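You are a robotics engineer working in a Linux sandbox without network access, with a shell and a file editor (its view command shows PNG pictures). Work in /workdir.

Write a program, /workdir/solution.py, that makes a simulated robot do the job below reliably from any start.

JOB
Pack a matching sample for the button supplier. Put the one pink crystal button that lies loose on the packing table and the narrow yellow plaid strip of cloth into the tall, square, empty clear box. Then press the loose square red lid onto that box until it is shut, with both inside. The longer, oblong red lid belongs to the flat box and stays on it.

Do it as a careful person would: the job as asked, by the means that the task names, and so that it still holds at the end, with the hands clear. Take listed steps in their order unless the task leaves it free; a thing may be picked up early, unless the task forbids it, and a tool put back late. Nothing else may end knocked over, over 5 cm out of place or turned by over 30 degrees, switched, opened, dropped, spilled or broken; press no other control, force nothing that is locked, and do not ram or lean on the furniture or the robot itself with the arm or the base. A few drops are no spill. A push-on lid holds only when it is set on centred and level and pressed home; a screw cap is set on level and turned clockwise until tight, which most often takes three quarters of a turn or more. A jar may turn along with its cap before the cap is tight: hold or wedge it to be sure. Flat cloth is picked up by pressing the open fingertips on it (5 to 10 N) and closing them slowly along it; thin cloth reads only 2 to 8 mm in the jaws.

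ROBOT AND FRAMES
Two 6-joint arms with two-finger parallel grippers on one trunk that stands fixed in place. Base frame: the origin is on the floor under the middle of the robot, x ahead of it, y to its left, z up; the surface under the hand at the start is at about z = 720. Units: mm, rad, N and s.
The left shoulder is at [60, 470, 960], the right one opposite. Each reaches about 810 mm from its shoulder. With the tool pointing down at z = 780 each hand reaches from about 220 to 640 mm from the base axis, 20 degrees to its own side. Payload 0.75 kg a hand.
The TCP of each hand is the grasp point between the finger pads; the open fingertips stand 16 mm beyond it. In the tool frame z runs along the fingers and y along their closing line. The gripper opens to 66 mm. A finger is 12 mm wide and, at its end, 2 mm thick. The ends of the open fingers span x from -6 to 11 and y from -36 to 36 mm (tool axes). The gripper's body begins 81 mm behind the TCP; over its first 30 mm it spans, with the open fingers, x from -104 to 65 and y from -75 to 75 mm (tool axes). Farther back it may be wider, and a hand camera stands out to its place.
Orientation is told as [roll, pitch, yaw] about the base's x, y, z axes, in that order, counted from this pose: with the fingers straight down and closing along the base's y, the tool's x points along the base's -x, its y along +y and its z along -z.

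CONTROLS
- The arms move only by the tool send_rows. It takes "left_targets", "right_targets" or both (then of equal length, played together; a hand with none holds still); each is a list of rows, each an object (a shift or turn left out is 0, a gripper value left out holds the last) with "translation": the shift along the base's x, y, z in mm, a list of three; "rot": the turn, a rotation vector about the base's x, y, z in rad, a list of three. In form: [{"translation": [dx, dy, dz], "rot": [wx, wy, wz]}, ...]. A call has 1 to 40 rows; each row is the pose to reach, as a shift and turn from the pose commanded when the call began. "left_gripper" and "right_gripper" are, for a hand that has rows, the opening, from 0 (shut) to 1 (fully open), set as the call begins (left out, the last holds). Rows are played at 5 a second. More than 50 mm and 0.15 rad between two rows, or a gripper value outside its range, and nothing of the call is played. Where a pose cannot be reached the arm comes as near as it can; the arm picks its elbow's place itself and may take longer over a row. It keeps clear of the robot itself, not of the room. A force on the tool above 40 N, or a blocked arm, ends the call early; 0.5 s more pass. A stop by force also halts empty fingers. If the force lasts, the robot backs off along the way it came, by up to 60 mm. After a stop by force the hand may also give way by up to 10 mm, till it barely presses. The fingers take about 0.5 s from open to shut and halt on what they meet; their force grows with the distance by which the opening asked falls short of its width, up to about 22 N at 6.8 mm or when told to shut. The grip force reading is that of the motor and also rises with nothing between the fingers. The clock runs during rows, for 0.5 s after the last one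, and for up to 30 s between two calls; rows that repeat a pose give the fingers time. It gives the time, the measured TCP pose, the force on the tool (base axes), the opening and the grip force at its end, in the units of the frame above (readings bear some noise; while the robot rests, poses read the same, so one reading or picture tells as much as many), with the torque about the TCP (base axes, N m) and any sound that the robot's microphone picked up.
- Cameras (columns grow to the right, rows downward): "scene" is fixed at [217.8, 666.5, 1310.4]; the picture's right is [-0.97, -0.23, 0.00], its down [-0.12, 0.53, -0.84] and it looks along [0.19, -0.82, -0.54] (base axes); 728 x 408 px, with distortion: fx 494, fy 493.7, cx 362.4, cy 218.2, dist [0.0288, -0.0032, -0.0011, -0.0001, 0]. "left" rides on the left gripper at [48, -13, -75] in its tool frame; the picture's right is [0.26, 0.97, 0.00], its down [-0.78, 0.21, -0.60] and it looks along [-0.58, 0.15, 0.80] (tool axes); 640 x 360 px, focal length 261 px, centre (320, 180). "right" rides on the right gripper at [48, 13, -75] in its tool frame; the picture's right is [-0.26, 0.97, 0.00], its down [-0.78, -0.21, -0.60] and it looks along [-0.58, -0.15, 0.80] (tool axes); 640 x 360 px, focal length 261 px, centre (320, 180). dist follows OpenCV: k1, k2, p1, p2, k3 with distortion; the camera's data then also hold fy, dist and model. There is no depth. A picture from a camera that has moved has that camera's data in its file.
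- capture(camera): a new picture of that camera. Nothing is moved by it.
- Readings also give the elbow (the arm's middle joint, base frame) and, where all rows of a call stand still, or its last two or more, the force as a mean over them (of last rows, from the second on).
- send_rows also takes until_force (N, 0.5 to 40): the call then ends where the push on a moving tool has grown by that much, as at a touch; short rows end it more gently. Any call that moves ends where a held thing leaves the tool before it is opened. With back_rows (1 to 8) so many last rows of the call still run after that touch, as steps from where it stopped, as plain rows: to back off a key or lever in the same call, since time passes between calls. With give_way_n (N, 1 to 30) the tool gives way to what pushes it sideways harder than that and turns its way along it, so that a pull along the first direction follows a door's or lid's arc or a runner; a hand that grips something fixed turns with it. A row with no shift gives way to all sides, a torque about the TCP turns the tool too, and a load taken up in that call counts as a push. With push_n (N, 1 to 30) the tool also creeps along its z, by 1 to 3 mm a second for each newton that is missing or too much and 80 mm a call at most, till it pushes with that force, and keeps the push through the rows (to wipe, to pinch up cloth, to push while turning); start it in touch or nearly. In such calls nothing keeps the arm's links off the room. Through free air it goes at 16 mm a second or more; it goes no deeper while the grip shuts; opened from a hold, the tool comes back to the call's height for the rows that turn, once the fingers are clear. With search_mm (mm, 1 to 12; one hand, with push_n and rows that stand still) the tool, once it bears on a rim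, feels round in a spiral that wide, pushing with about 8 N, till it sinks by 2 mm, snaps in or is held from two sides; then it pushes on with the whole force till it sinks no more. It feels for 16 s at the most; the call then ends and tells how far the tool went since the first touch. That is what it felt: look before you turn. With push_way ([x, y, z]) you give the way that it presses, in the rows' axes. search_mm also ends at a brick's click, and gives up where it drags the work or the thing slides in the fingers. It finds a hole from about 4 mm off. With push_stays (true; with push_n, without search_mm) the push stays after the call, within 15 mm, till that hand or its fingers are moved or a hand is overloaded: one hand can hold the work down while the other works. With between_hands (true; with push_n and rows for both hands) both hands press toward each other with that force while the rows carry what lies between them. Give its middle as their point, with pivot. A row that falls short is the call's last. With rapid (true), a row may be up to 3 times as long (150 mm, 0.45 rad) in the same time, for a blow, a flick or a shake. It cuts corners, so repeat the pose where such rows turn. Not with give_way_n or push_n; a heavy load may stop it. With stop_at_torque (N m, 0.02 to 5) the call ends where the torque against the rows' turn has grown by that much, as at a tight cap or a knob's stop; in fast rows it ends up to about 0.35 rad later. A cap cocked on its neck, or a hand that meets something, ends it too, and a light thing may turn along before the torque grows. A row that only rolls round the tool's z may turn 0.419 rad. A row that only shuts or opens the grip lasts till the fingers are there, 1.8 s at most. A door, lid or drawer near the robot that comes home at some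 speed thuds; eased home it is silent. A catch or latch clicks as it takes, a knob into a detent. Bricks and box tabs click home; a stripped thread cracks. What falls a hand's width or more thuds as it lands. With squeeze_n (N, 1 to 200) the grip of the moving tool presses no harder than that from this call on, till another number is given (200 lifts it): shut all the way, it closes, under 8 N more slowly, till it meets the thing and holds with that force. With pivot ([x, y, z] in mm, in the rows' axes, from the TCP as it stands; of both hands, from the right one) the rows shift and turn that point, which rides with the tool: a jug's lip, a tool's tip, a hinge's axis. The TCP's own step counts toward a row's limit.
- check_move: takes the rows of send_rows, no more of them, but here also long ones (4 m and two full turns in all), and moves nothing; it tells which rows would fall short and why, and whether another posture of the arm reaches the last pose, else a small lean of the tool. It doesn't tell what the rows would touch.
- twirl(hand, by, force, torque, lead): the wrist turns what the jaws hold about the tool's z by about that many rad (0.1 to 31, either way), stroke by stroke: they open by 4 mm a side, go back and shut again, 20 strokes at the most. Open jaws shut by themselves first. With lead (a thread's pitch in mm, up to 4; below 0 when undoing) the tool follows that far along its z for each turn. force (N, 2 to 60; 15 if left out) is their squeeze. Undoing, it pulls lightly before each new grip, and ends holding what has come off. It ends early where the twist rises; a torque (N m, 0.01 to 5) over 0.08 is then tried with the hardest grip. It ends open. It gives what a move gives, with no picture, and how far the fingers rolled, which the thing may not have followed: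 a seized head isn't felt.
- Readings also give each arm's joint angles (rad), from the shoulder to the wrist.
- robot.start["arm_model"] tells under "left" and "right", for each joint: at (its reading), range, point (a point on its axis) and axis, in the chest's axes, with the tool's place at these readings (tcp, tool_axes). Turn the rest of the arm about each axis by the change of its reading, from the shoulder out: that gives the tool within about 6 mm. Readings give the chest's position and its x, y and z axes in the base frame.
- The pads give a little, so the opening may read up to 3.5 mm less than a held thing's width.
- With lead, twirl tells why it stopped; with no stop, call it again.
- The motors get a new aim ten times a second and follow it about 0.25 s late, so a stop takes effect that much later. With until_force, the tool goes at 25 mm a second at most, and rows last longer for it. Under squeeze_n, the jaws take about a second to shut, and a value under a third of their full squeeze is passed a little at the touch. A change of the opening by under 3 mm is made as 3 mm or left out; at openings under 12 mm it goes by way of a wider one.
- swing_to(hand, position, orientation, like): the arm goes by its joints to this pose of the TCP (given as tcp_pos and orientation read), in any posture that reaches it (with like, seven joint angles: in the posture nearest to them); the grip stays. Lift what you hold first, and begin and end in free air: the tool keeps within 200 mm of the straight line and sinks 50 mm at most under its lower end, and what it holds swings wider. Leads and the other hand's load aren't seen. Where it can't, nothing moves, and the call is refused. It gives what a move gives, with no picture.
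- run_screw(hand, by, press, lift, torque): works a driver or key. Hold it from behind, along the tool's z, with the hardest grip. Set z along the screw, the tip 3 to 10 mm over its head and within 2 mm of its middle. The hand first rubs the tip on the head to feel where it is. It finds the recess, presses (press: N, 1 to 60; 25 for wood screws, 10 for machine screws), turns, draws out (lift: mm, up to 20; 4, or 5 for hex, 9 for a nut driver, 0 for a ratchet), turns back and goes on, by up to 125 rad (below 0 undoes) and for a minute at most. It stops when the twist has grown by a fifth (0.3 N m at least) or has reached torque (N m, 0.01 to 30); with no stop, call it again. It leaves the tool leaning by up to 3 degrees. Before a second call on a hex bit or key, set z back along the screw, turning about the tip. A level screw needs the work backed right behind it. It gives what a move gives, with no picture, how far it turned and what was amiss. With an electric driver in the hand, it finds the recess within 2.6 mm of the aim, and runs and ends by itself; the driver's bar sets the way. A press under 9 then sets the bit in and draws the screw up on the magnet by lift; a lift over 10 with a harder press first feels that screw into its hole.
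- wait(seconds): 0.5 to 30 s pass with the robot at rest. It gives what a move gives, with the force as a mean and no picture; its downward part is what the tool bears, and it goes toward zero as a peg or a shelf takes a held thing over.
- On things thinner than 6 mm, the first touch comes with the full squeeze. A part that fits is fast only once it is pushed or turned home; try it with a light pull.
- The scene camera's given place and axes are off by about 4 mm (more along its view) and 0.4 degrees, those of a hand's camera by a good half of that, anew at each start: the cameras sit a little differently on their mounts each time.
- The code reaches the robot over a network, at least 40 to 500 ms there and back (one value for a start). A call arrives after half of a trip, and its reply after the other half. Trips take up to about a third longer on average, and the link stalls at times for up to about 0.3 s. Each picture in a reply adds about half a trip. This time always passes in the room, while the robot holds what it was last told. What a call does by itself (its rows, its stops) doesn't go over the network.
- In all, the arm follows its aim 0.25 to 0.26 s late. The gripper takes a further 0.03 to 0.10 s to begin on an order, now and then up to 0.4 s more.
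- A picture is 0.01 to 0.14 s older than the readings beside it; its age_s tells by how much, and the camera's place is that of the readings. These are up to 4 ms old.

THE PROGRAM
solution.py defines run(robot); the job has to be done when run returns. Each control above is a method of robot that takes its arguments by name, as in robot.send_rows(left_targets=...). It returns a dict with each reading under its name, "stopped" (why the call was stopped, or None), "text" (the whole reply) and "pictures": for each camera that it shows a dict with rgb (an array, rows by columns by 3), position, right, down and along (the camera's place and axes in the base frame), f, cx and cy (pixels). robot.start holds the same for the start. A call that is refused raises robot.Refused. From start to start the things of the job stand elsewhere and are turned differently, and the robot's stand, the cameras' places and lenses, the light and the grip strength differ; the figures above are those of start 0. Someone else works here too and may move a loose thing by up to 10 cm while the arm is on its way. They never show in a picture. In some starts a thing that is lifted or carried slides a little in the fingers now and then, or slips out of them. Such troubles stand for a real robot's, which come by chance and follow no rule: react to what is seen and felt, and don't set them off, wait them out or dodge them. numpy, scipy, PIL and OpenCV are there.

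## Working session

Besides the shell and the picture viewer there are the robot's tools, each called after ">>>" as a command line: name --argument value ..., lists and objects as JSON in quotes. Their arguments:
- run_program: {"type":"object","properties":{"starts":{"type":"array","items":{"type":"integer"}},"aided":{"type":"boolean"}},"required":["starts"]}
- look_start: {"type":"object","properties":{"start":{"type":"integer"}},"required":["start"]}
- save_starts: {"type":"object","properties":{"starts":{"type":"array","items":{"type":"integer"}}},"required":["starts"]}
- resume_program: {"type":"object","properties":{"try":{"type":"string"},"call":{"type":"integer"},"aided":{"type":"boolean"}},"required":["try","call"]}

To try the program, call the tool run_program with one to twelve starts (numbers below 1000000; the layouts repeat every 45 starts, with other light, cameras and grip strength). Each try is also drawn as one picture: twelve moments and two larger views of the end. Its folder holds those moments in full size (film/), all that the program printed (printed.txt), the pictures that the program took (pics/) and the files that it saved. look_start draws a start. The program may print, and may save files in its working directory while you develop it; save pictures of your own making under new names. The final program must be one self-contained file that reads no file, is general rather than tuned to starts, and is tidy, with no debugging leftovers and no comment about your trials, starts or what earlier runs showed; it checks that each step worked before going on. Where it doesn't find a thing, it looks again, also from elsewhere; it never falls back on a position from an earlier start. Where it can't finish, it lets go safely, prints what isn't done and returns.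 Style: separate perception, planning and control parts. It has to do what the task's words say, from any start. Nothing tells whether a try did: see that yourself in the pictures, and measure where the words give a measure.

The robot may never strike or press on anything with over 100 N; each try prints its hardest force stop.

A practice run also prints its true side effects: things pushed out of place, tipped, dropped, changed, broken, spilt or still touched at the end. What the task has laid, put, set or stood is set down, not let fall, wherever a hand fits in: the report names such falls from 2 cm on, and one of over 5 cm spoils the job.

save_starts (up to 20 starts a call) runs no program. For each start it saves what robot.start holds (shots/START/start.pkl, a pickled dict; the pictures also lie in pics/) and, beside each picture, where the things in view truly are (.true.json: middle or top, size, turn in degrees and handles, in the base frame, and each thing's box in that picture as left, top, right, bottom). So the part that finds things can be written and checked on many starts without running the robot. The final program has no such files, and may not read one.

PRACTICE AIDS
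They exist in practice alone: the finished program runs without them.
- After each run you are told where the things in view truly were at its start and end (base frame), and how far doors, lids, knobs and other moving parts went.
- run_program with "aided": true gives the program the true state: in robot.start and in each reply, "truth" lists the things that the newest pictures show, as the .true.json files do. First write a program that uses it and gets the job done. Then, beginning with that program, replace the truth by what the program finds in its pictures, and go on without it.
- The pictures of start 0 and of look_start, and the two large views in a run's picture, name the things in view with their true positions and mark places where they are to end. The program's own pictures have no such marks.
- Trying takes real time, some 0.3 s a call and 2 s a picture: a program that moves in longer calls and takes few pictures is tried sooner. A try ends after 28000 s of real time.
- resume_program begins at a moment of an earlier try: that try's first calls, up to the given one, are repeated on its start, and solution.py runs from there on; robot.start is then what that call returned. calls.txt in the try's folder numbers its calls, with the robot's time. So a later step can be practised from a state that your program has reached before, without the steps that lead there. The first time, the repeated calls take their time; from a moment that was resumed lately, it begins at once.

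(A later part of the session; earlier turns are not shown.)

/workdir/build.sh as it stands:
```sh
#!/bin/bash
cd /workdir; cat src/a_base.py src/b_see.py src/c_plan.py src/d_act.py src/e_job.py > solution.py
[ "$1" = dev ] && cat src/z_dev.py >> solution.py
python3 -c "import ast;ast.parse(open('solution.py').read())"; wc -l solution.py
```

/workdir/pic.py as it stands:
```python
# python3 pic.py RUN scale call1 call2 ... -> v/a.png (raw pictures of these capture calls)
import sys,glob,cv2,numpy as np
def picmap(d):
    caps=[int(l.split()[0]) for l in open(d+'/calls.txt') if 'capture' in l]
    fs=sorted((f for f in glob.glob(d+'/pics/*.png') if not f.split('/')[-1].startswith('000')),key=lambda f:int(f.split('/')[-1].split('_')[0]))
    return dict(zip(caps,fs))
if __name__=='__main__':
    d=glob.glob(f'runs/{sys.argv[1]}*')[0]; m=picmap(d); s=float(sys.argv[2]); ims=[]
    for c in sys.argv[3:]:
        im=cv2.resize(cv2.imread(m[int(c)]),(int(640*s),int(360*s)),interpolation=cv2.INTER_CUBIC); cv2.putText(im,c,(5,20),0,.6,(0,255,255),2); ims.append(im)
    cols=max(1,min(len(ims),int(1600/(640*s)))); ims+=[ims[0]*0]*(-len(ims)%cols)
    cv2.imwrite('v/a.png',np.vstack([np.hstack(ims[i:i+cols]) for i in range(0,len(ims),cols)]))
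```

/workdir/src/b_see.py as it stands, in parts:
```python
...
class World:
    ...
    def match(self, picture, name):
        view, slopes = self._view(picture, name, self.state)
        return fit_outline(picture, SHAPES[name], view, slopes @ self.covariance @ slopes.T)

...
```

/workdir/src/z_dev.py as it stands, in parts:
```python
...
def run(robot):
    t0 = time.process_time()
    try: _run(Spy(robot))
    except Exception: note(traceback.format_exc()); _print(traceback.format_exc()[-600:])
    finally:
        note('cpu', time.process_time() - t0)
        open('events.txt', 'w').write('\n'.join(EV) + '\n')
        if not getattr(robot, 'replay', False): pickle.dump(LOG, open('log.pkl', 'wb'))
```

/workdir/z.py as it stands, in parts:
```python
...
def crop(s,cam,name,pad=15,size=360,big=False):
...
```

View /workdir/v/a.png

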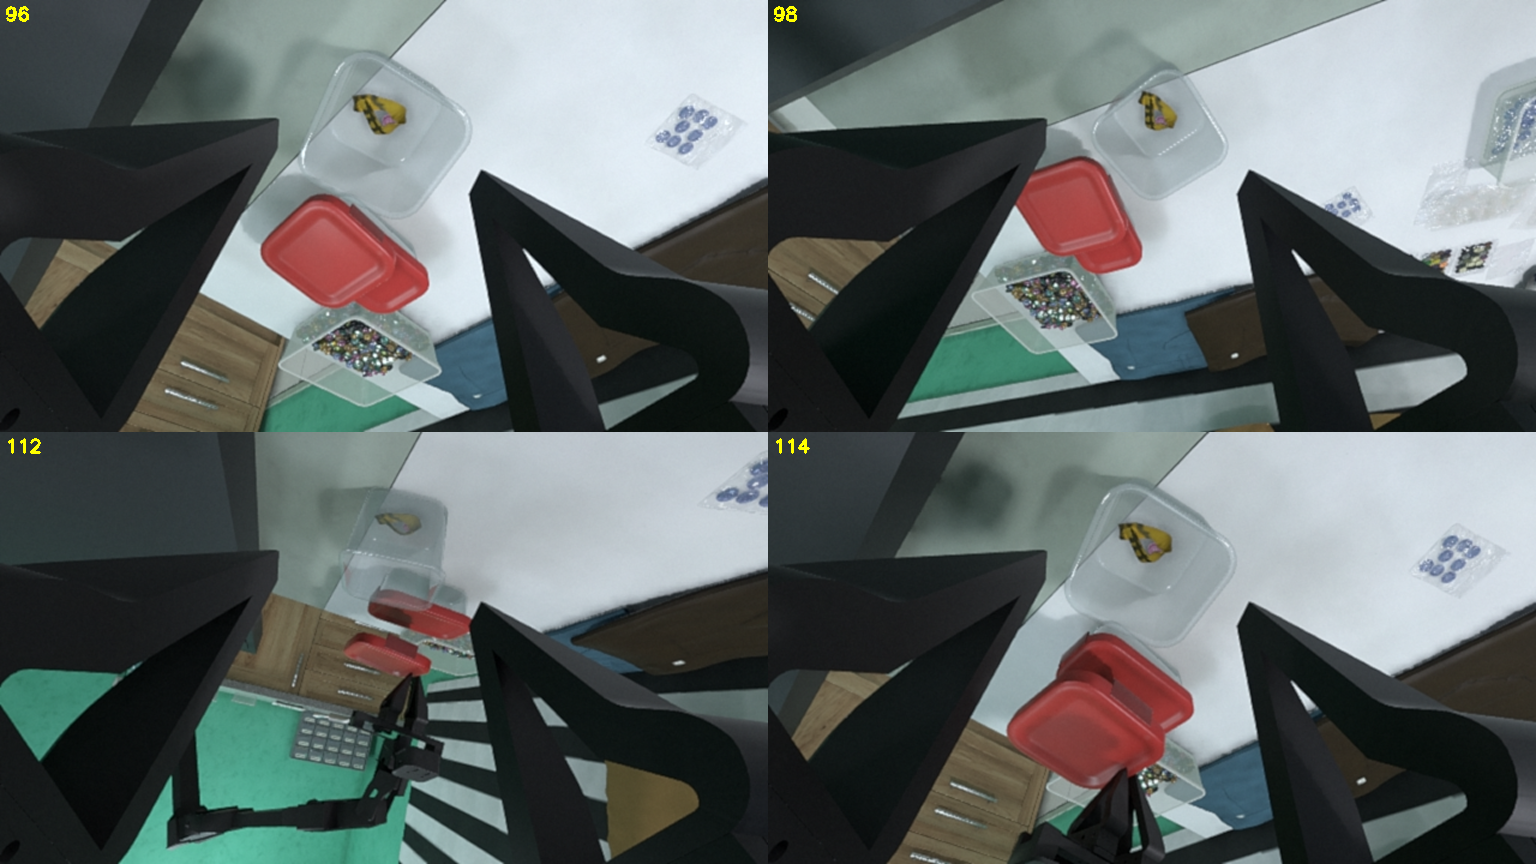

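```bash
cd /workdir; ./build.sh dev; cat > crop.py <<'EOF'
# python3 crop.py RUN zoom half call:x:y ... -> v/a.png
import sys,glob,cv2,numpy as np
from pic import picmap
d=glob.glob(f'runs/{sys.argv[1]}*')[0]; m=picmap(d); z=int(sys.argv[2]); h=int(sys.argv[3]); ims=[]
for a in sys.argv[4:]:
    c,x,y=map(int,a.split(':')); im=cv2.imread(m[c]); x=np.clip(x,h,im.shape[1]-h); y=np.clip(y,h,im.shape[0]-h)
    ims.append(cv2.resize(im[y-h:y+h,x-h:x+h],None,fx=z,fy=z,interpolation=cv2.INTER_CUBIC))
cols=max(1,min(len(ims),1600//(2*h*z))); ims+=[ims[0]*0]*(-len(ims)%cols)
cv2.imwrite('v/a.png',np.vstack([np.hstack(ims[i:i+cols]) for i in range(0,len(ims),cols)]))
EOF
python3 crop.py 020 5 80 96:320:112 112:325:100
```

```text
1642 solution.py
```

View /workdir/v/a.png

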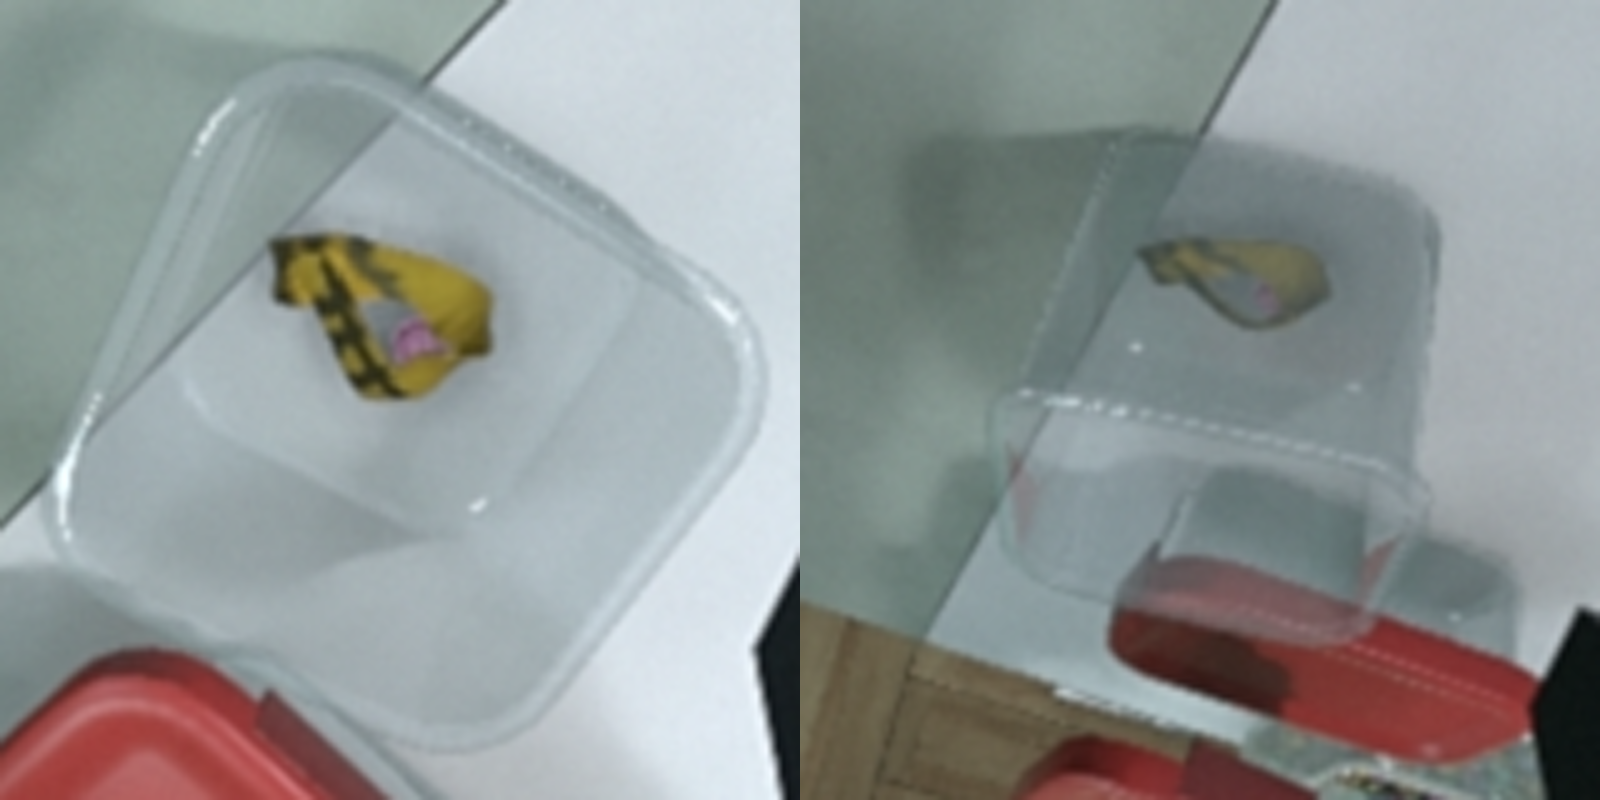

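>>> run_program --starts '[13,11,1,37,0]' --aided true

```text
start 13: the program ran to its end; ended at 365 s after 201 calls; force stops 0; side effects: none; picture: runs/021_start13/film.png
truly, at the start (base frame, mm): crystal button middle [287.0, 88.0, 723.0], turned -108.0 degrees; tall lidded box middle [440.0, 90.0, 766.0], turned 15.0 degrees; plaid strip middle [426.0, 247.0, 721.0], its own corners [[383.0, 273.0, 721.0], [416.0, 204.0, 724.0], [451.0, 218.0, 721.0], [445.0, 254.0, 721.0]], 100% lying open; lid middle [397.0, -130.0, 791.0], turned -90.0 degrees; lid middle [440.0, -120.0, 779.0], turned 0.0 degrees; flat button box middle [440.0, -120.0, 750.0], turned 0.0 degrees; square tub middle [590.0, -280.0, 754.0], turned -90.0 degrees
truly, at the end (base frame, mm): crystal button middle [452.0, 94.0, 727.0], turned -103.0 degrees; tall lidded box middle [444.0, 95.0, 766.0], turned 14.0 degrees; plaid strip middle [431.0, 100.0, 726.0], its own corners [[416.0, 67.0, 725.0], [404.0, 86.0, 727.0], [440.0, 96.0, 727.0], [445.0, 124.0, 728.0]], 100% lying open; lid middle [392.0, -255.0, 738.0], turned -92.0 degrees; lilac crystal button middle [475.0, 434.0, 728.0], turned 84.0 degrees; lilac crystal button middle [474.0, 449.0, 728.0], turned 55.0 degrees; lilac crystal button middle [484.0, 424.0, 729.0], turned 42.0 degrees; lilac crystal button middle [489.0, 437.0, 729.0], turned -66.0 degrees; lilac crystal button middle [488.0, 450.0, 730.0], turned 84.0 degrees; crystal button middle [473.0, 484.0, 727.0], turned -24.0 degrees; lilac crystal button middle [498.0, 426.0, 732.0], turned -13.0 degrees; narrow zip bag of seven lilac buttons middle [504.0, 438.0, 735.0], its own corners [[457.0, 461.0, 730.0], [460.0, 409.0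, 729.0], [553.0, 414.0, 738.0], [549.0, 467.0, 739.0]], 100% lying open; lilac crystal button middle [501.0, 445.0, 732.0], turned -43.0 degrees; crystal button middle [474.0, 499.0, 727.0], turned -37.0 degrees; lilac crystal button middle [501.0, 480.0, 733.0], turned -53.0 degrees; crystal button middle [491.0, 484.0, 727.0], turned 5.0 degrees
Trying again: the box cannot be watched.
Trying again: the box cannot be watched.
Trying again: the box cannot be watched.
Trying again: the box cannot be watched.
Trying again: the box cannot be watched.
Not done: the lid is not shut; the box cannot be watched.

start 11: the program ran to its end; ended at 162 s after 87 calls; force stops 0; side effects: none; picture: runs/021_start11/film.png
truly, at the start (base frame, mm): crystal button middle [302.0, 30.0, 723.0], turned 128.0 degrees; tall lidded box middle [596.0, -19.0, 766.0], turned 78.0 degrees; plaid strip middle [476.0, 197.0, 721.0], its own corners [[433.0, 223.0, 721.0], [466.0, 154.0, 724.0], [501.0, 168.0, 721.0], [495.0, 204.0, 721.0]], 100% lying open; lid middle [447.0, -180.0, 791.0], turned -90.0 degrees; lid middle [490.0, -170.0, 779.0], turned 0.0 degrees; flat button box middle [490.0, -170.0, 750.0], turned 0.0 degrees; lilac crystal button middle [603.0, 187.0, 723.0], turned -6.0 degrees; lilac crystal button middle [614.0, 161.0, 723.0], turned 26.0 degrees; lilac crystal button middle [616.0, 180.0, 723.0], turned 4.0 degrees; lilac crystal button middle [617.0, 196.0, 723.0], turned -76.0 degrees; lilac crystal button middle [628.0, 168.0, 723.0], turned 86.0 degrees; small zip bag middle [634.0, 187.0, 724.0], its own corners [[582.0, 196.0, 725.0], [606.0, 142.0, 725.0], [687.0, 177.0, 722.0], [662.0, 232.0, 721.0]], 100% lying open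; lilac crystal button middle [636.0, 187.0, 723.0], turned -86.0 degrees; lilac crystal button middle [631.0, 201.0, 723.0], turned -36.0 degrees; lilac crystal button middle [645.0, 175.0, 723.0], turned -28.0 degrees
truly, at the end (base frame, mm): crystal button middle [302.0, 30.0, 723.0], turned 128.0 degrees; tall lidded box middle [601.0, -19.0, 766.0], turned 78.0 degrees; plaid strip middle [476.0, 197.0, 721.0], its own corners [[433.0, 223.0, 721.0], [466.0, 154.0, 724.0], [501.0, 168.0, 721.0], [495.0, 204.0, 721.0]], 100% lying open; lid middle [447.0, -180.0, 791.0], turned -90.0 degrees; lid middle [490.0, -170.0, 779.0], turned 0.0 degrees; flat button box middle [490.0, -170.0, 750.0], turned 0.0 degrees
Trying again: the fingers missed the box's edge.
Not done: the button is not in the box; the strip is not in the box; the lid is not shut; the box is out of reach.

start 1: the program ran to its end; ended at 158 s after 88 calls; force stops 3, the hardest at 62 N; side effects: none; picture: runs/021_start1/film.png
truly, at the start (base frame, mm): crystal button middle [213.0, 145.0, 723.0], turned -116.0 degrees; tall lidded box middle [440.0, 90.0, 766.0], turned 141.0 degrees; plaid strip middle [426.0, 297.0, 721.0], its own corners [[383.0, 323.0, 721.0], [416.0, 254.0, 724.0], [451.0, 268.0, 721.0], [445.0, 304.0, 721.0]], 100% lying open; lid middle [397.0, -80.0, 791.0], turned -90.0 degrees; lid middle [440.0, -70.0, 779.0], turned 0.0 degrees; flat button box middle [440.0, -70.0, 750.0], turned 0.0 degrees; lilac crystal button middle [553.0, 287.0, 723.0], turned -6.0 degrees; lilac crystal button middle [564.0, 261.0, 723.0], turned 26.0 degrees; lilac crystal button middle [566.0, 280.0, 723.0], turned 4.0 degrees; lilac crystal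 button middle [567.0, 296.0, 723.0], turned -76.0 degrees; lilac crystal button middle [578.0, 268.0, 723.0], turned 86.0 degrees; small zip bag middle [584.0, 287.0, 724.0], its own corners [[532.0, 296.0, 725.0], [556.0, 242.0, 725.0], [637.0, 277.0, 722.0], [612.0, 332.0, 721.0]], 100% lying open; lilac crystal button middle [581.0, 301.0, 723.0], turned -36.0 degrees; lilac crystal button middle [586.0, 287.0, 723.0], turned -86.0 degrees; lilac crystal button middle [596.0, 275.0, 723.0], turned -28.0 degrees; lilac crystal button middle [484.0, 474.0, 729.0], turned 42.0 degrees
truly, at the end (base frame, mm): crystal button middle [249.0, 204.0, 723.0], turned -79.0 degrees; tall lidded box middle [440.0, 90.0, 766.0], turned 141.0 degrees; plaid strip middle [426.0, 297.0, 721.0], its own corners [[383.0, 323.0, 721.0], [416.0, 254.0, 724.0], [451.0, 268.0, 721.0], [445.0, 304.0, 721.0]], 100% lying open; lilac crystal button middle [475.0, 484.0, 728.0], turned 84.0 degrees; lilac crystal button middle [484.0, 474.0, 729.0], turned 42.0 degrees; lilac crystal button middle [474.0, 499.0, 728.0], turned 55.0 degrees; lilac crystal button middle [498.0, 476.0, 732.0], turned -13.0 degrees; lilac crystal button middle [489.0, 487.0, 729.0], turned -66.0 degrees; lilac crystal button middle [488.0, 500.0, 730.0], turned 84.0 degrees; narrow zip bag of seven lilac buttons middle [504.0, 488.0, 735.0], its own corners [[457.0, 511.0, 730.0], [460.0, 459.0, 729.0], [553.0, 464.0, 738.0], [549.0, 517.0, 739.0]], 100% lying open; lilac crystal button middle [501.0, 495.0, 732.0], turned -43.0 degrees; crystal button middle [473.0, 534.0, 727.0], turned -24.0 degrees; narrow zip bag of lilac buttons and one blue middle [508.0, 488.0, 727.0], its own corners [[556.0,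 464.0, 729.0], [553.0, 517.0, 729.0], [460.0, 512.0, 726.0], [463.0, 459.0, 725.0]], 100% lying open; crystal button middle [474.0, 549.0, 727.0], turned -37.0 degrees; lilac crystal button middle [501.0, 530.0, 733.0], turned -53.0 degrees; crystal button middle [491.0, 534.0, 727.0], turned 5.0 degrees
Trying again: the button is no longer where it was.
Trying again: the left hand was stopped: stopped in row 1 (left hand): the force on the tool passed its limit at 40 N (the readings are from after the stop); the commanded pose is now the measured one.
Trying again: the button is not in the fingers.
Trying again: the left hand was stopped: stopped in row 1 (left hand): the force on the tool passed its limit at 48 N (the readings are from after the stop); the commanded pose is now the measured one.
Trying again: the left hand was stopped: stopped in row 1 (left hand): the force on the tool passed its limit at 62 N (the readings are from after the stop); the commanded pose is now the measured one.
Not done: the button is not in the box; the strip is not in the box; the lid is not shut; the left hand was stopped: stopped in row 1 (left hand): the force on the tool passed its limit at 62 N (the readings are from after the stop); the commanded pose is now the measured one.

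start 37: the program ran to its end; ended at 541 s after 281 calls; force stops 0; side effects: lidded tub/cap is still touched; picture: runs/021_start37/film.png
truly, at the start (base frame, mm): crystal button middle [507.0, 239.0, 723.0], turned 141.0 degrees; tall lidded box middle [569.0, 83.0, 766.0], turned -120.0 degrees; plaid strip middle [478.0, 245.0, 721.0], its own corners [[435.0, 272.0, 721.0], [467.0, 202.0, 723.0], [503.0, 216.0, 723.0], [497.0, 253.0, 721.0]], 100% lying open; lid middle [447.0, -130.0, 791.0], turned -90.0 degrees; lilac crystal button middle [603.0, 237.0, 723.0], turned -6.0 degrees; lilac crystal button middle [614.0, 211.0, 723.0], turned 26.0 degrees; lid middle [490.0, -120.0, 779.0], turned 0.0 degrees; lilac crystal button middle [616.0, 230.0, 723.0], turned 4.0 degrees; lilac crystal button middle [617.0, 246.0, 723.0], turned -76.0 degrees; lilac crystal button middle [628.0, 218.0, 723.0], turned 86.0 degrees; small zip bag middle [634.0, 237.0, 724.0], its own corners [[582.0, 246.0, 725.0], [606.0, 192.0, 725.0], [687.0, 227.0, 722.0], [662.0, 282.0, 721.0]], 100% lying open; lilac crystal button middle [631.0, 251.0, 723.0], turned -36.0 degrees; lilac crystal button middle [636.0, 237.0, 723.0], turned -86.0 degrees; lilac crystal button middle [645.0, 225.0, 723.0], turned -28.0 degrees; flat button box middle [490.0, -120.0, 750.0], turned 0.0 degrees; narrow zip bag middle [631.0, 375.0, 722.0], its own corners [[591.0, 405.0, 721.0], [587.0, 350.0, 722.0], [667.0, 345.0, 723.0], [671.0, 400.0, 721.0]], 100% lying open
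truly, at the end (base frame, mm): crystal button middle [558.0, 69.0, 727.0], turned 138.0 degrees; tall lidded box middle [561.0, 66.0, 766.0], turned -120.0 degrees; plaid strip middle [543.0, 66.0, 729.0], its own corners [[544.0, 54.0, 725.0], [539.0, 25.0, 727.0], [564.0, 54.0, 727.0], [550.0, 78.0, 740.0]], 100% lying open; lid middle [405.0, -255.0, 738.0], turned -50.0 degrees; flat button box middle [490.0, -121.0, 750.0], turned 0.0 degrees; lid middle [490.0, -121.0, 779.0], turned 0.0 degrees; square tub middle [640.0, -280.0, 754.0], turned -90.0 degrees; oblong tub middle [552.0, 492.0, 745.0], turned -87.0 degrees; narrow zip bag middle [631.0, 375.0, 722.0], its own corners [[591.0, 405.0, 721.0], [587.0, 350.0, 722.0], [667.0, 345.0, 723.0], [671.0, 400.0, 721.0]], 100% lying open
Trying again: the left hand was stopped: out of reach.
Trying again: the left hand was stopped: out of reach.
Trying again: the left hand was stopped: out of reach.
Trying again: the left hand was stopped: out of reach.
Trying again: the left hand was stopped: out of reach.
Trying again: the right hand met something on its way down.
Trying again: the right hand met something on its way down.
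Trying again: the right hand met something on its way down.
Trying again: the right hand met something on its way down.
Trying again: the right hand met something on its way down.
Trying again: the right hand met something on its way down.
Trying again: the right hand met something on its way down.
Trying again: the right hand met something on its way down.
Trying again: the right hand met something on its way down.
Trying again: the right hand met something on its way down.
Not done: the lid is not shut; the left hand was stopped: out of reach; the right hand met something on its way down; the right hand met something on its way down.

start 0: the program ran to its end; ended at 299 s after 163 calls; force stops 0; side effects: none; picture: runs/021_start0/film.png
truly, at the start (base frame, mm): crystal button middle [258.0, 178.0, 723.0], turned 93.0 degrees; tall lidded box middle [517.0, 62.0, 766.0], turned 139.0 degrees; plaid strip middle [476.0, 247.0, 721.0], its own corners [[433.0, 273.0, 721.0], [466.0, 204.0, 724.0], [501.0, 218.0, 721.0], [495.0, 254.0, 721.0]], 100% lying open; lid middle [447.0, -130.0, 791.0], turned -90.0 degrees; lid middle [490.0, -120.0, 779.0], turned 0.0 degrees; flat button box middle [490.0, -120.0, 750.0], turned 0.0 degrees; square tub middle [640.0, -280.0, 754.0], turned -90.0 degrees
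truly, at the end (base frame, mm): crystal button middle [204.0, 153.0, 723.0], turned 1.0 degrees; tall lidded box middle [501.0, 47.0, 766.0], turned 138.0 degrees; plaid strip middle [476.0, 247.0, 721.0], its own corners [[433.0, 273.0, 721.0], [466.0, 204.0, 724.0], [501.0, 218.0, 721.0], [495.0, 254.0, 721.0]], 100% lying open; lid middle [447.0, -130.0, 791.0], turned -90.0 degrees; lid middle [490.0, -120.0, 779.0], turned 0.0 degrees; flat button box middle [490.0, -120.0, 750.0], turned 0.0 degrees
Trying again: the left hand was stopped: stopped in row 14 (left hand): the held thing left the tool; the commanded pose is now the measured one.
Trying again: the button is no longer where it was.
Not done: the button is not in the box; the strip is not in the box; the lid is not shut; the button is out of reach.
```

```bash
cd /workdir; ls runs/021_start11; cat > ev.sh <<'EOF'
#!/bin/bash
# ev.sh RUN from to : events between call numbers, shortened
f=$(ls -d /workdir/runs/$1*|head -1)/events.txt
awk -v a=${2:-0} -v b=${3:-99999} '{ if (match($0,/#[0-9]+/)) n=substr($0,RSTART+1,RLENGTH-1)+0; if (n>=a && n<=b) print }' $f | sed -E 's/ +/ /g; s/\[ /[/g; s/ \]/]/g; s/\.0([],]| )/\1/g; s/, /,/g' | cut -c1-${4:-200}
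EOF
chmod +x ev.sh; ./ev.sh 021_start11 28 200 | grep -v "^ see"; echo; ./ev.sh 021_start1/ 28 200 | grep -v "^ see"
```

```text
calls.txt
events.txt
film
film.png
pics
printed.txt
solution.py
 sight strip left [469.5 199.4 721.] [476,197,721]
== pack #28 t=57 button
 mv #29 l [260. 78.6 912.1] miss [-0.7 1.1 -0.7] op 65.9 F [-3.2,8.3,1.5] str 476 
 sight button left [303.1 31.1 722.6] [302,30,723]
== pick #30 t=59.3 button
== position_box #30 t=59.3 {'left': 560.0}
== slide_box #30 t=59.3
 mv #31 l [290. 400. 1000.] miss [6.3 -1.7 15.5] op 65.9 F [11,-5.2,2.1] str 355 
 mv #32 r [506.9 -74.2 930.4] miss [-5.2 -3.5 -22.4] op 65.9 F [-21.1,-17.6,-2.9] str 572 
 find box right False box:0.46/0.28/0 
 mv #34 r [511.9 -140.8 996.8] miss [7. -2. -0.8] op 65.9 F [12.9,9.4,-0.1] str 560 
 find box right False box:0.42/0.42/0 box:0.36/0.36/7 
 mv #36 r [290. -400. 1000.] miss [-2.8 -0.8 8.3] op 65.9 F [12,4.6,2.8] str 355 
 mv #38 r [491.9 -82.4 961.6] miss [-2.2 -3.4 -21.2] op 65.9 F [-20,-18,-5.1] str 567 
 find box right False box:0.46/0.29/0 
 mv #40 r [517. -261.9 978.3] miss [7.2 1.1 0.1] op 65.9 F [22.6,9.8,3.2] str 531 
 find box right False 
 mv #42 r [290. -400. 1000.] miss [-7.8 -0.9 10.1] op 65.9 F [12.7,3.7,2.8] str 355 
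 mv #43 l [365.7 114. 1032.9] miss [-0.2 4.9 -21.] op 65.9 F [-15.4,17.5,-10] str 556 
 mv #45 r [536.4 -48. 833.2] miss [-1.2 1.8 -29.2] op 33.1 F [-0.1,-1.7,5] str 528 
 mv #47 r [538.6 -36.2 821.2] miss [1.4 1.1 -3.9] op 33.1 F [4.7,2.5,-6.6] str 535 
 mv #48 r [541. -23. 807.8] miss [2. -1.1 6.5] op 33.1 F [-19.2,-13,5.7] str 544 
 mv #49 r [542.2 -16.7 801.4] miss [-1.3 1.8 -1.3] op 33.1 F [-20.2,-12.7,5.4] str 549 
 grip r 0 -> 0.0
PRINT Trying again: the fingers missed the box's edge.
== recover #50 t=97.4
 grip r 24 -> 23.9
 mv #52 r [536.9 -41.6 830.4] miss [-0.9 1.3 -4.5] op 23.9 F [20.6,13.3,-7.8] str 531 
 mv #53 r [536. -40.3 855.] miss [-0.9 -0.3 2.] op 23.9 F [3.4,2.7,-8.6] str 534 
== pack #53 t=101.9 button
 mv #54 r [290. -400. 1000.] miss [-15.3 -3. 0.3] op 65.7 F [11.5,4.3,2.8] str 355 
 mv #55 l [259.8 78.7 912.2] miss [3.8 1.2 1.6] op 65.9 F [2,-0.4,4.8] str 476 
 sight button left [303.4 31.5 722.6] [302,30,723]
== pick #56 t=107.6 button
== position_box #56 t=107.6 {'left': 560.0}
== slide_box #56 t=107.6
 mv #57 l [290. 400. 1000.] miss [4.5 -6.3 13.6] op 65.9 F [12.4,-6,2.4] str 355 
 mv #58 r [507.1 -73.9 930.4] miss [-2.7 0.3 -28.2] op 65.7 F [-22.3,-18.6,-4.1] str 572 
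 find box right False 
 mv #60 r [512. -140.7 996.8] miss [4.2 0.6 -2.4] op 65.7 F [5.4,5.2,-6] str 560 
 find box right False box:0.41/0.41/0 box:0.39/0.39/7 
 mv #62 r [290. -400. 1000.] miss [-2.9 0.4 7.2] op 65.7 F [12.1,3.6,3.3] str 355 
 mv #64 r [495.8 -79.2 941.2] miss [-0.3 -5.5 -23.2] op 65.7 F [-15.8,-15.3,-1.4] str 534 
 find box right False box:0.45/0.28/0 
 mv #66 r [510.1 -46.5 941.2] miss [2.5 0.9 0.6] op 65.7 F [-20.8,-19.8,-6] str 565 
 find box right False 
 mv #68 r [290. -400. 1000.] miss [-3.4 4. 5.8] op 65.7 F [12.2,4.9,3.2] str 355 
 mv #69 l [365.8 113.9 1033.] miss [2.4 5.4 -14.9] op 65.9 F [-14.4,17.2,-10.2] str 556 
 find box left True box:0.79/0.60/0 box:0.32/0.22/2 box:0.36/0.26/3 box:0.46/0.28/9 box:0.79/0.60/0 [622.6 9.5 720.]
== slide_box #70 t=134.3
== recover #70 t=134.3
 mv #71 l [290. 400. 1000.] miss [7.4 -5.1 12.3] op 65.9 F [11.1,-4.7,6] str 355 
== restore_box #71 t=138.0
 mv #72 l [500.5 84.4 971.] miss [4. 5.1 -19.4] op 65.9 F [-21.4,20.1,-7.5] str 575 
== slide_box #73 t=141.1
 mv #74 l [500.3 84.5 971.] miss [1.9 0.3 0.2] op 65.9 F [15.8,-13.9,2.2] str 575 
 mv #76 l [593.5 75.7 833.2] miss [-1.6 -8. 3.7] op 33.1 F [3.8,-4.1,5.4] str 526 
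 mv #78 l [605. 72.2 821.2] miss [-1.3 0.5 -1.3] op 33.1 F [-15.1,15.5,5.4] str 537 
 mv #79 l [617.8 68.3 807.8] miss [1.3 0.4 0.3] op 33.1 F [-18.5,18,3.7] str 549 
 mv #80 l [623.9 66.5 801.4] miss [-0.4 -1.6 1.4] op 33.1 F [-18.1,15.9,5.2] str 555 
 grip l 0 -> 6.5
 mv #82 l [595.2 46.8 803.4] miss [3.9 1.3 1.8] op 6.5 F [-15.3,19.1,5.2] str 555 touch
 grip l 24 -> 24.5
 mv #84 l [566.2 52.2 835.8] miss [3.2 1.1 -0.3] op 24.5 F [16.7,-16.3,-7] str 530 
 mv #85 l [485.8 70. 971.] miss [-6.8 5.9 -2.6] op 65.9 F [-21.5,20.3,-8.4] str 574 
 mv #87 l [290. 400. 1000.] miss [-5.3 0.2 10.1] op 65.9 F [11.5,-4,2.6] str 355 
PRINT Not done: the button is not in the box; the strip is not in the box; the lid is not shut; the box is out of reach.
cpu 19.745567582
awk: fatal: cannot open file `/workdir/runs/021_start1/calls.txt/events.txt' for reading: Not a directory
```

```bash
cd /workdir; sed -i "s/if not getattr(robot, 'replay', False): pickle/if type(robot).__name__ != 'Fake': pickle/" src/z_dev.py; sed -i 's#f=$(ls -d /workdir/runs/$1\*|head -1)#f=$(ls -d /workdir/runs/$1 /workdir/runs/$1* 2>/dev/null|head -1)#' ev.sh; ./ev.sh 021_start11 3 50 260| grep "^ see"; echo; ./ev.sh 021_start1 28 200 | grep -v "^ see"
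```

```text
 see #5 right lid:0.98/0.79/3 obl:0.96/0.33/5 box:0.40/0.33/0 lid[447.3 -186.7 793.6] y-1 t8.2 T[447,-180,791] y-90 t7
 see #7 right lid:0.98/0.79/7 obl:0.90/0.38/6 box:0.25/0.11/8 lid[452.3 -183.3 791.9] y-1 t7.5 T[447,-180,791] y-90 t7
 see #9 right lid:1.00/0.83/5 obl:0.90/0.36/1 box:0.47/0.44/1 lid[457.2 -182.4 790.5] y-1 t7.5 T[447,-180,791] y-90 t7
 see #11 right lid:1.00/0.80/2 obl:0.97/0.39/1 box:0.37/0.17/0 lid[457.5 -183.3 790.3] y-0 t7.5 T[447,-180,791] y-90 t7
 see #13 right lid:0.99/0.82/1 obl:0.78/0.39/4 box:0.40/0.31/2 lid[457.5 -182.7 791.1] y-1 t7 T[447,-180,791] y-90 t7
 see #16 left lid:0.74/0.12/1 obl:0.61/0.12/6 box:0.68/0.56/2
 see #18 left lid:0.98/0.61/3 obl:0.97/0.59/3 box:0.73/0.70/2 box[599.3 -14.9 720.] y80 t0 T[596,-19,766] y78 t0 lid[454.5 -180.2 790.6] y-0 t6.9 T[447,-180,791] y-90 t7
 see #20 left lid:- obl:0.80/0.21/1 box:0.60/0.46/2 box[599. -13.7 720.1] y80 t0 T[596,-19,766] y78 t0
 see #22 left lid:- obl:0.76/0.10/0 box:0.73/0.60/0 box[598.6 -13.1 720.] y80 t0 T[596,-19,766] y78 t0
 see #24 left lid:1.00/0.31/1 obl:0.99/0.43/2 box:0.82/0.82/2 box[598.3 -12.4 720.1] y80 t0 T[596,-19,766] y78 t0 lid[452.2 -177.6 790.3] y0 t6.8 T[447,-180,791] y-90 t7
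 see #26 left lid:0.98/0.64/4 obl:0.93/0.54/0 box:0.50/0.24/0 lid[452.1 -176.9 790.4] y0 t6.9 T[447,-180,791] y-90 t7
 see #28 left lid:- obl:- box:0.67/0.40/0 box[598.5 -12.3 720.] y79 t0 T[596,-19,766] y78 t0
 see #30 left lid:0.99/0.65/1 obl:0.94/0.54/0 box:0.47/0.24/0 lid[452.1 -176.9 790.3] y0 t6.9 T[447,-180,791] y-90 t7
 see #33 right lid:- obl:1.00/0.19/1 box:0.44/0.36/3
 see #35 right lid:- obl:0.96/0.14/1 box:0.37/0.37/2
 see #39 right lid:- obl:1.00/0.24/0 box:0.45/0.39/2
 see #41 right lid:- obl:0.98/0.31/1 box:0.28/0.14/6
 see #44 left lid:0.41/0.12/12 obl:0.96/0.53/0 box:0.77/0.66/0 box[599. -12. 720.] y79 t0 T[596,-19,766] y78 t0
 see #46 right lid:- obl:- box:0.16/0.08/18

 sight button left [206. 156.1 722.6] [213,145,723]
 mv #29 l [362.9 316.4 907.4] miss [-3.9 -0.6 -3.7] op 66.1 F [-12.7,5.9,-1.3] str 382 
 sight strip left [407.9 293.1 721.] [426,297,721]
== pack #30 t=68.2 button
 mv #31 l [171. 207.9 909.] miss [-0.4 -1.6 0.4] op 66.1 F [-0.7,5.4,3] str 334 
 sight button left [205.7 154.9 722.6] [213,145,723]
== pick #32 t=70.7 button
== position_box #32 t=70.7 {'left': 560.0}
 mv #33 l [222.8 154.9 762.6] miss [-12.3 1.3 -3.4] op 32 F [3.5,-2.4,4.8] str 410 
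PRINT Trying again: the button is no longer where it was.
== recover #34 t=74.8
 grip l 32 -> 32.0
 mv #36 l [227.5 155.5 795.] miss [1.2 -0.5 1.1] op 32 F [-1.8,2.5,-8.8] str 416 
 mv #37 l [228.7 154.9 855.] miss [1.6 -0. 1.7] op 32 F [-1.3,2.1,-8.3] str 427 
== pack #37 t=79.5 button
 mv #38 l [170.9 206.9 909.] miss [9.7 -0.9 4.6] op 66.1 F [7.2,-13.1,0.4] str 334 
 sight button left [205.2 154.5 722.6] [213,145,723]
== pick #39 t=82.7 button
== position_box #39 t=82.7 {'left': 560.0}
 mv #40 l [222.2 154.5 762.6] miss [-7.4 2.1 -7.3] op 32 F [3.5,-3,4.4] str 404 
 mv #42 l [208.7 156.3 742.] miss [2.1 -0.6 0.7] op 32 F [9.6,-11.5,-8.6] str 394 
 mv #43 l [202.5 156.3 729.4] miss [0. 1.5 -0.8] op 32 F [3.5,-2.7,4.8] str 392 
 mv #44 l [199. 156.3 720.2] miss [3.2 1.4 7.7] op 33.3 F [-4.2,17.4,25.6] str 391 touch
 !! None stopped in row 1 (left hand): the force on the tool passed its limit at 40 N (the readings are from after the stop); the commanded pose is now the measured one
PRINT Trying again: the left hand was stopped: stopped in row 1 (left hand): the force on the tool passed its limit at 40 N (the readings are from after the stop); the commanded pose is now the measur
== recover #45 t=93.6
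 grip l 25.7 -> 26.5
 mv #47 l [220.5 159.1 764.1] miss [-1.2 6.3 -3.] op 26.5 F [-2.4,1.3,-8.4] str 400 
 mv #48 l [219.3 165.5 855.] miss [-0.9 -1.5 0.2] op 26.5 F [-2,0.7,-9.7] str 410 
== pack #48 t=98.8 button
 mv #49 l [170.4 206.6 909.] miss [-2.1 2.5 3.9] op 66.1 F [7.3,-12.1,0.1] str 334 
 sight button left [279.3 159.9 722.6] [286,154,723]
== pick #50 t=103.4 button
== position_box #50 t=103.4 {'left': 560.0}
 mv #51 l [279.3 159.9 765.] miss [-7.1 0.4 -8.3] op 32 F [1.6,-4.1,5.3] str 386 
 mv #53 l [279.1 154.9 742.] miss [-2.2 1.2 -3.7] op 32 F [-8.2,10.5,6.1] str 389 
 mv #54 l [279.1 154.9 728.] miss [1.3 -2.4 1.2] op 32 F [-6.1,6.5,5.9] str 389 
 mv #55 l [279.1 154.9 718.] miss [2.5 -3. 9.2] op 31.9 F [-0.9,2.5,26.1] str 390 touch
 grip l 0 -> 0.0
PRINT Trying again: the button is not in the fingers.
== recover #56 t=111.4
 grip l 26 -> 25.6
 grip l 25.6 -> 25.7
 mv #59 l [278.6 151.2 767.1] miss [0.3 1. 1.8] op 25.9 F [7.3,-9.4,-9] str 389 
 mv #60 l [278.9 152.2 855.] miss [-0.8 -0.6 1.3] op 25.9 F [-2.2,0.3,-9.5] str 402 
== pack #60 t=117.4 button
 mv #61 l [243.2 200.4 906.4] miss [5.6 1.1 5.2] op 66.1 F [7.6,-13.2,-1.5] str 369 
 sight button left [258.8 172.8 722.6] [267,166,723]
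== pick #62 t=118.8 button
== position_box #62 t=118.8 {'left': 560.0}
 mv #63 l [258.8 172.8 765.] miss [-7.5 2.4 -7.8] op 32 F [2.8,-2.5,6.2] str 363 
 mv #65 l [262.6 167.4 742.] miss [-0.8 0.1 -1.6] op 32 F [-7.9,9.7,6.6] str 369 
 mv #66 l [262.6 167.4 728.] miss [2. -1.5 1.] op 32 F [-4.9,7,6.3] str 370 
 mv #67 l [262.6 167.4 718.] miss [3. -2.4 8.6] op 32.2 F [3.6,-3.1,25.4] str 370 touch
 !! None stopped in row 1 (left hand): the force on the tool passed its limit at 48 N (the readings are from after the stop); the commanded pose is now the measured one
PRINT Trying again: the left hand was stopped: stopped in row 1 (left hand): the force on the tool passed its limit at 48 N (the readings are from after the stop); the commanded pose is now the measur
== recover #68 t=126.4
 grip l 24 -> 23.9
 mv #70 l [271.5 173.4 766.6] miss [1.3 2.2 0.9] op 23.9 F [-1.7,2.9,-9.5] str 368 
 mv #71 l [272.8 175.6 855.] miss [1.1 -0.7 2.8] op 23.9 F [-0.3,1.3,-9.7] str 384 
== pack #71 t=131.4 button
 mv #72 l [216.2 218.8 909.2] miss [4.4 1.6 3.1] op 66.1 F [7.9,-11.9,-2.4] str 343 
 sight button left [242.1 207.6 722.6] [249,201,723]
== pick #73 t=132.8 button
== position_box #73 t=132.8 {'left': 560.0}
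 mv #74 l [248.8 207.9 765.2] miss [-9.2 2.4 -6.1] op 32 F [3.9,-2.6,6.7] str 351 
 mv #76 l [247.3 201.6 742.5] miss [-1. 0.3 -0.7] op 32 F [-7.6,7.8,5.4] str 354 
 mv #77 l [244.9 201.6 728.7] miss [-0.2 -0.8 0.4] op 32.2 F [2.8,-2.5,11.2] str 353 
 mv #78 l [243.5 201.6 718.8] miss [0.9 -1. 10.2] op 33.1 F [0.9,3.2,39.3] str 353 touch
 !! None stopped in row 1 (left hand): the force on the tool passed its limit at 62 N (the readings are from after the stop); the commanded pose is now the measured one
PRINT Trying again: the left hand was stopped: stopped in row 1 (left hand): the force on the tool passed its limit at 62 N (the readings are from after the stop); the commanded pose is now the measur
== recover #79 t=141.5
 grip l 26.6 -> 26.6
 mv #81 l [253.3 208.6 768.3] miss [1.7 6.8 -0.3] op 26.6 F [-2.4,1.7,-10] str 353 
 mv #82 l [255. 215.4 855.] miss [1.7 -0.6 3.6] op 26.6 F [-1.3,1.6,-9.3] str 369 
 mv #83 l [290. 400. 1000.] miss [9.4 3. 7.8] op 65.7 F [0.4,-2,-9] str 355 
== restore_box #83 t=148.5
 mv #84 l [390. 126.3 952.2] miss [-17.3 -0.1 -11.6] op 65.7 F [-12.4,15.9,-4.9] str 525 
 find box left False box:0.46/0.46/1 box:0.48/0.23/1 box:0.23/0.12/2 box:0.31/0.18/0 box:0.46/0.46/3 
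 mv #86 l [349.7 80.7 1026.6] miss [-3.4 -2.2 -1.7] op 65.7 F [-12,18.5,-7.9] str 565 
 find box left True box:0.86/0.86/15 box:0.86/0.86/15 box:0.17/0.14/2 box:0.34/0.34/11 box:0.54/0.19/1 box:0.86/0.86/15 [436. 86.2 720.2]
 mv #88 l [290. 400. 1000.] miss [18.4 2.8 20.7] op 65.7 F [12.7,-5.4,4.2] str 355 
PRINT Not done: the button is not in the box; the strip is not in the box; the lid is not shut; the left hand was stopped: stopped in row 1 (left hand): the force on the tool passed its limit at 62 N 
cpu 20.194792941
```

```bash
cd /workdir; python3 pic.py 021_start11 0.8 16 18 20 33 35 39 41 44 46
```

```text
(no output)
```

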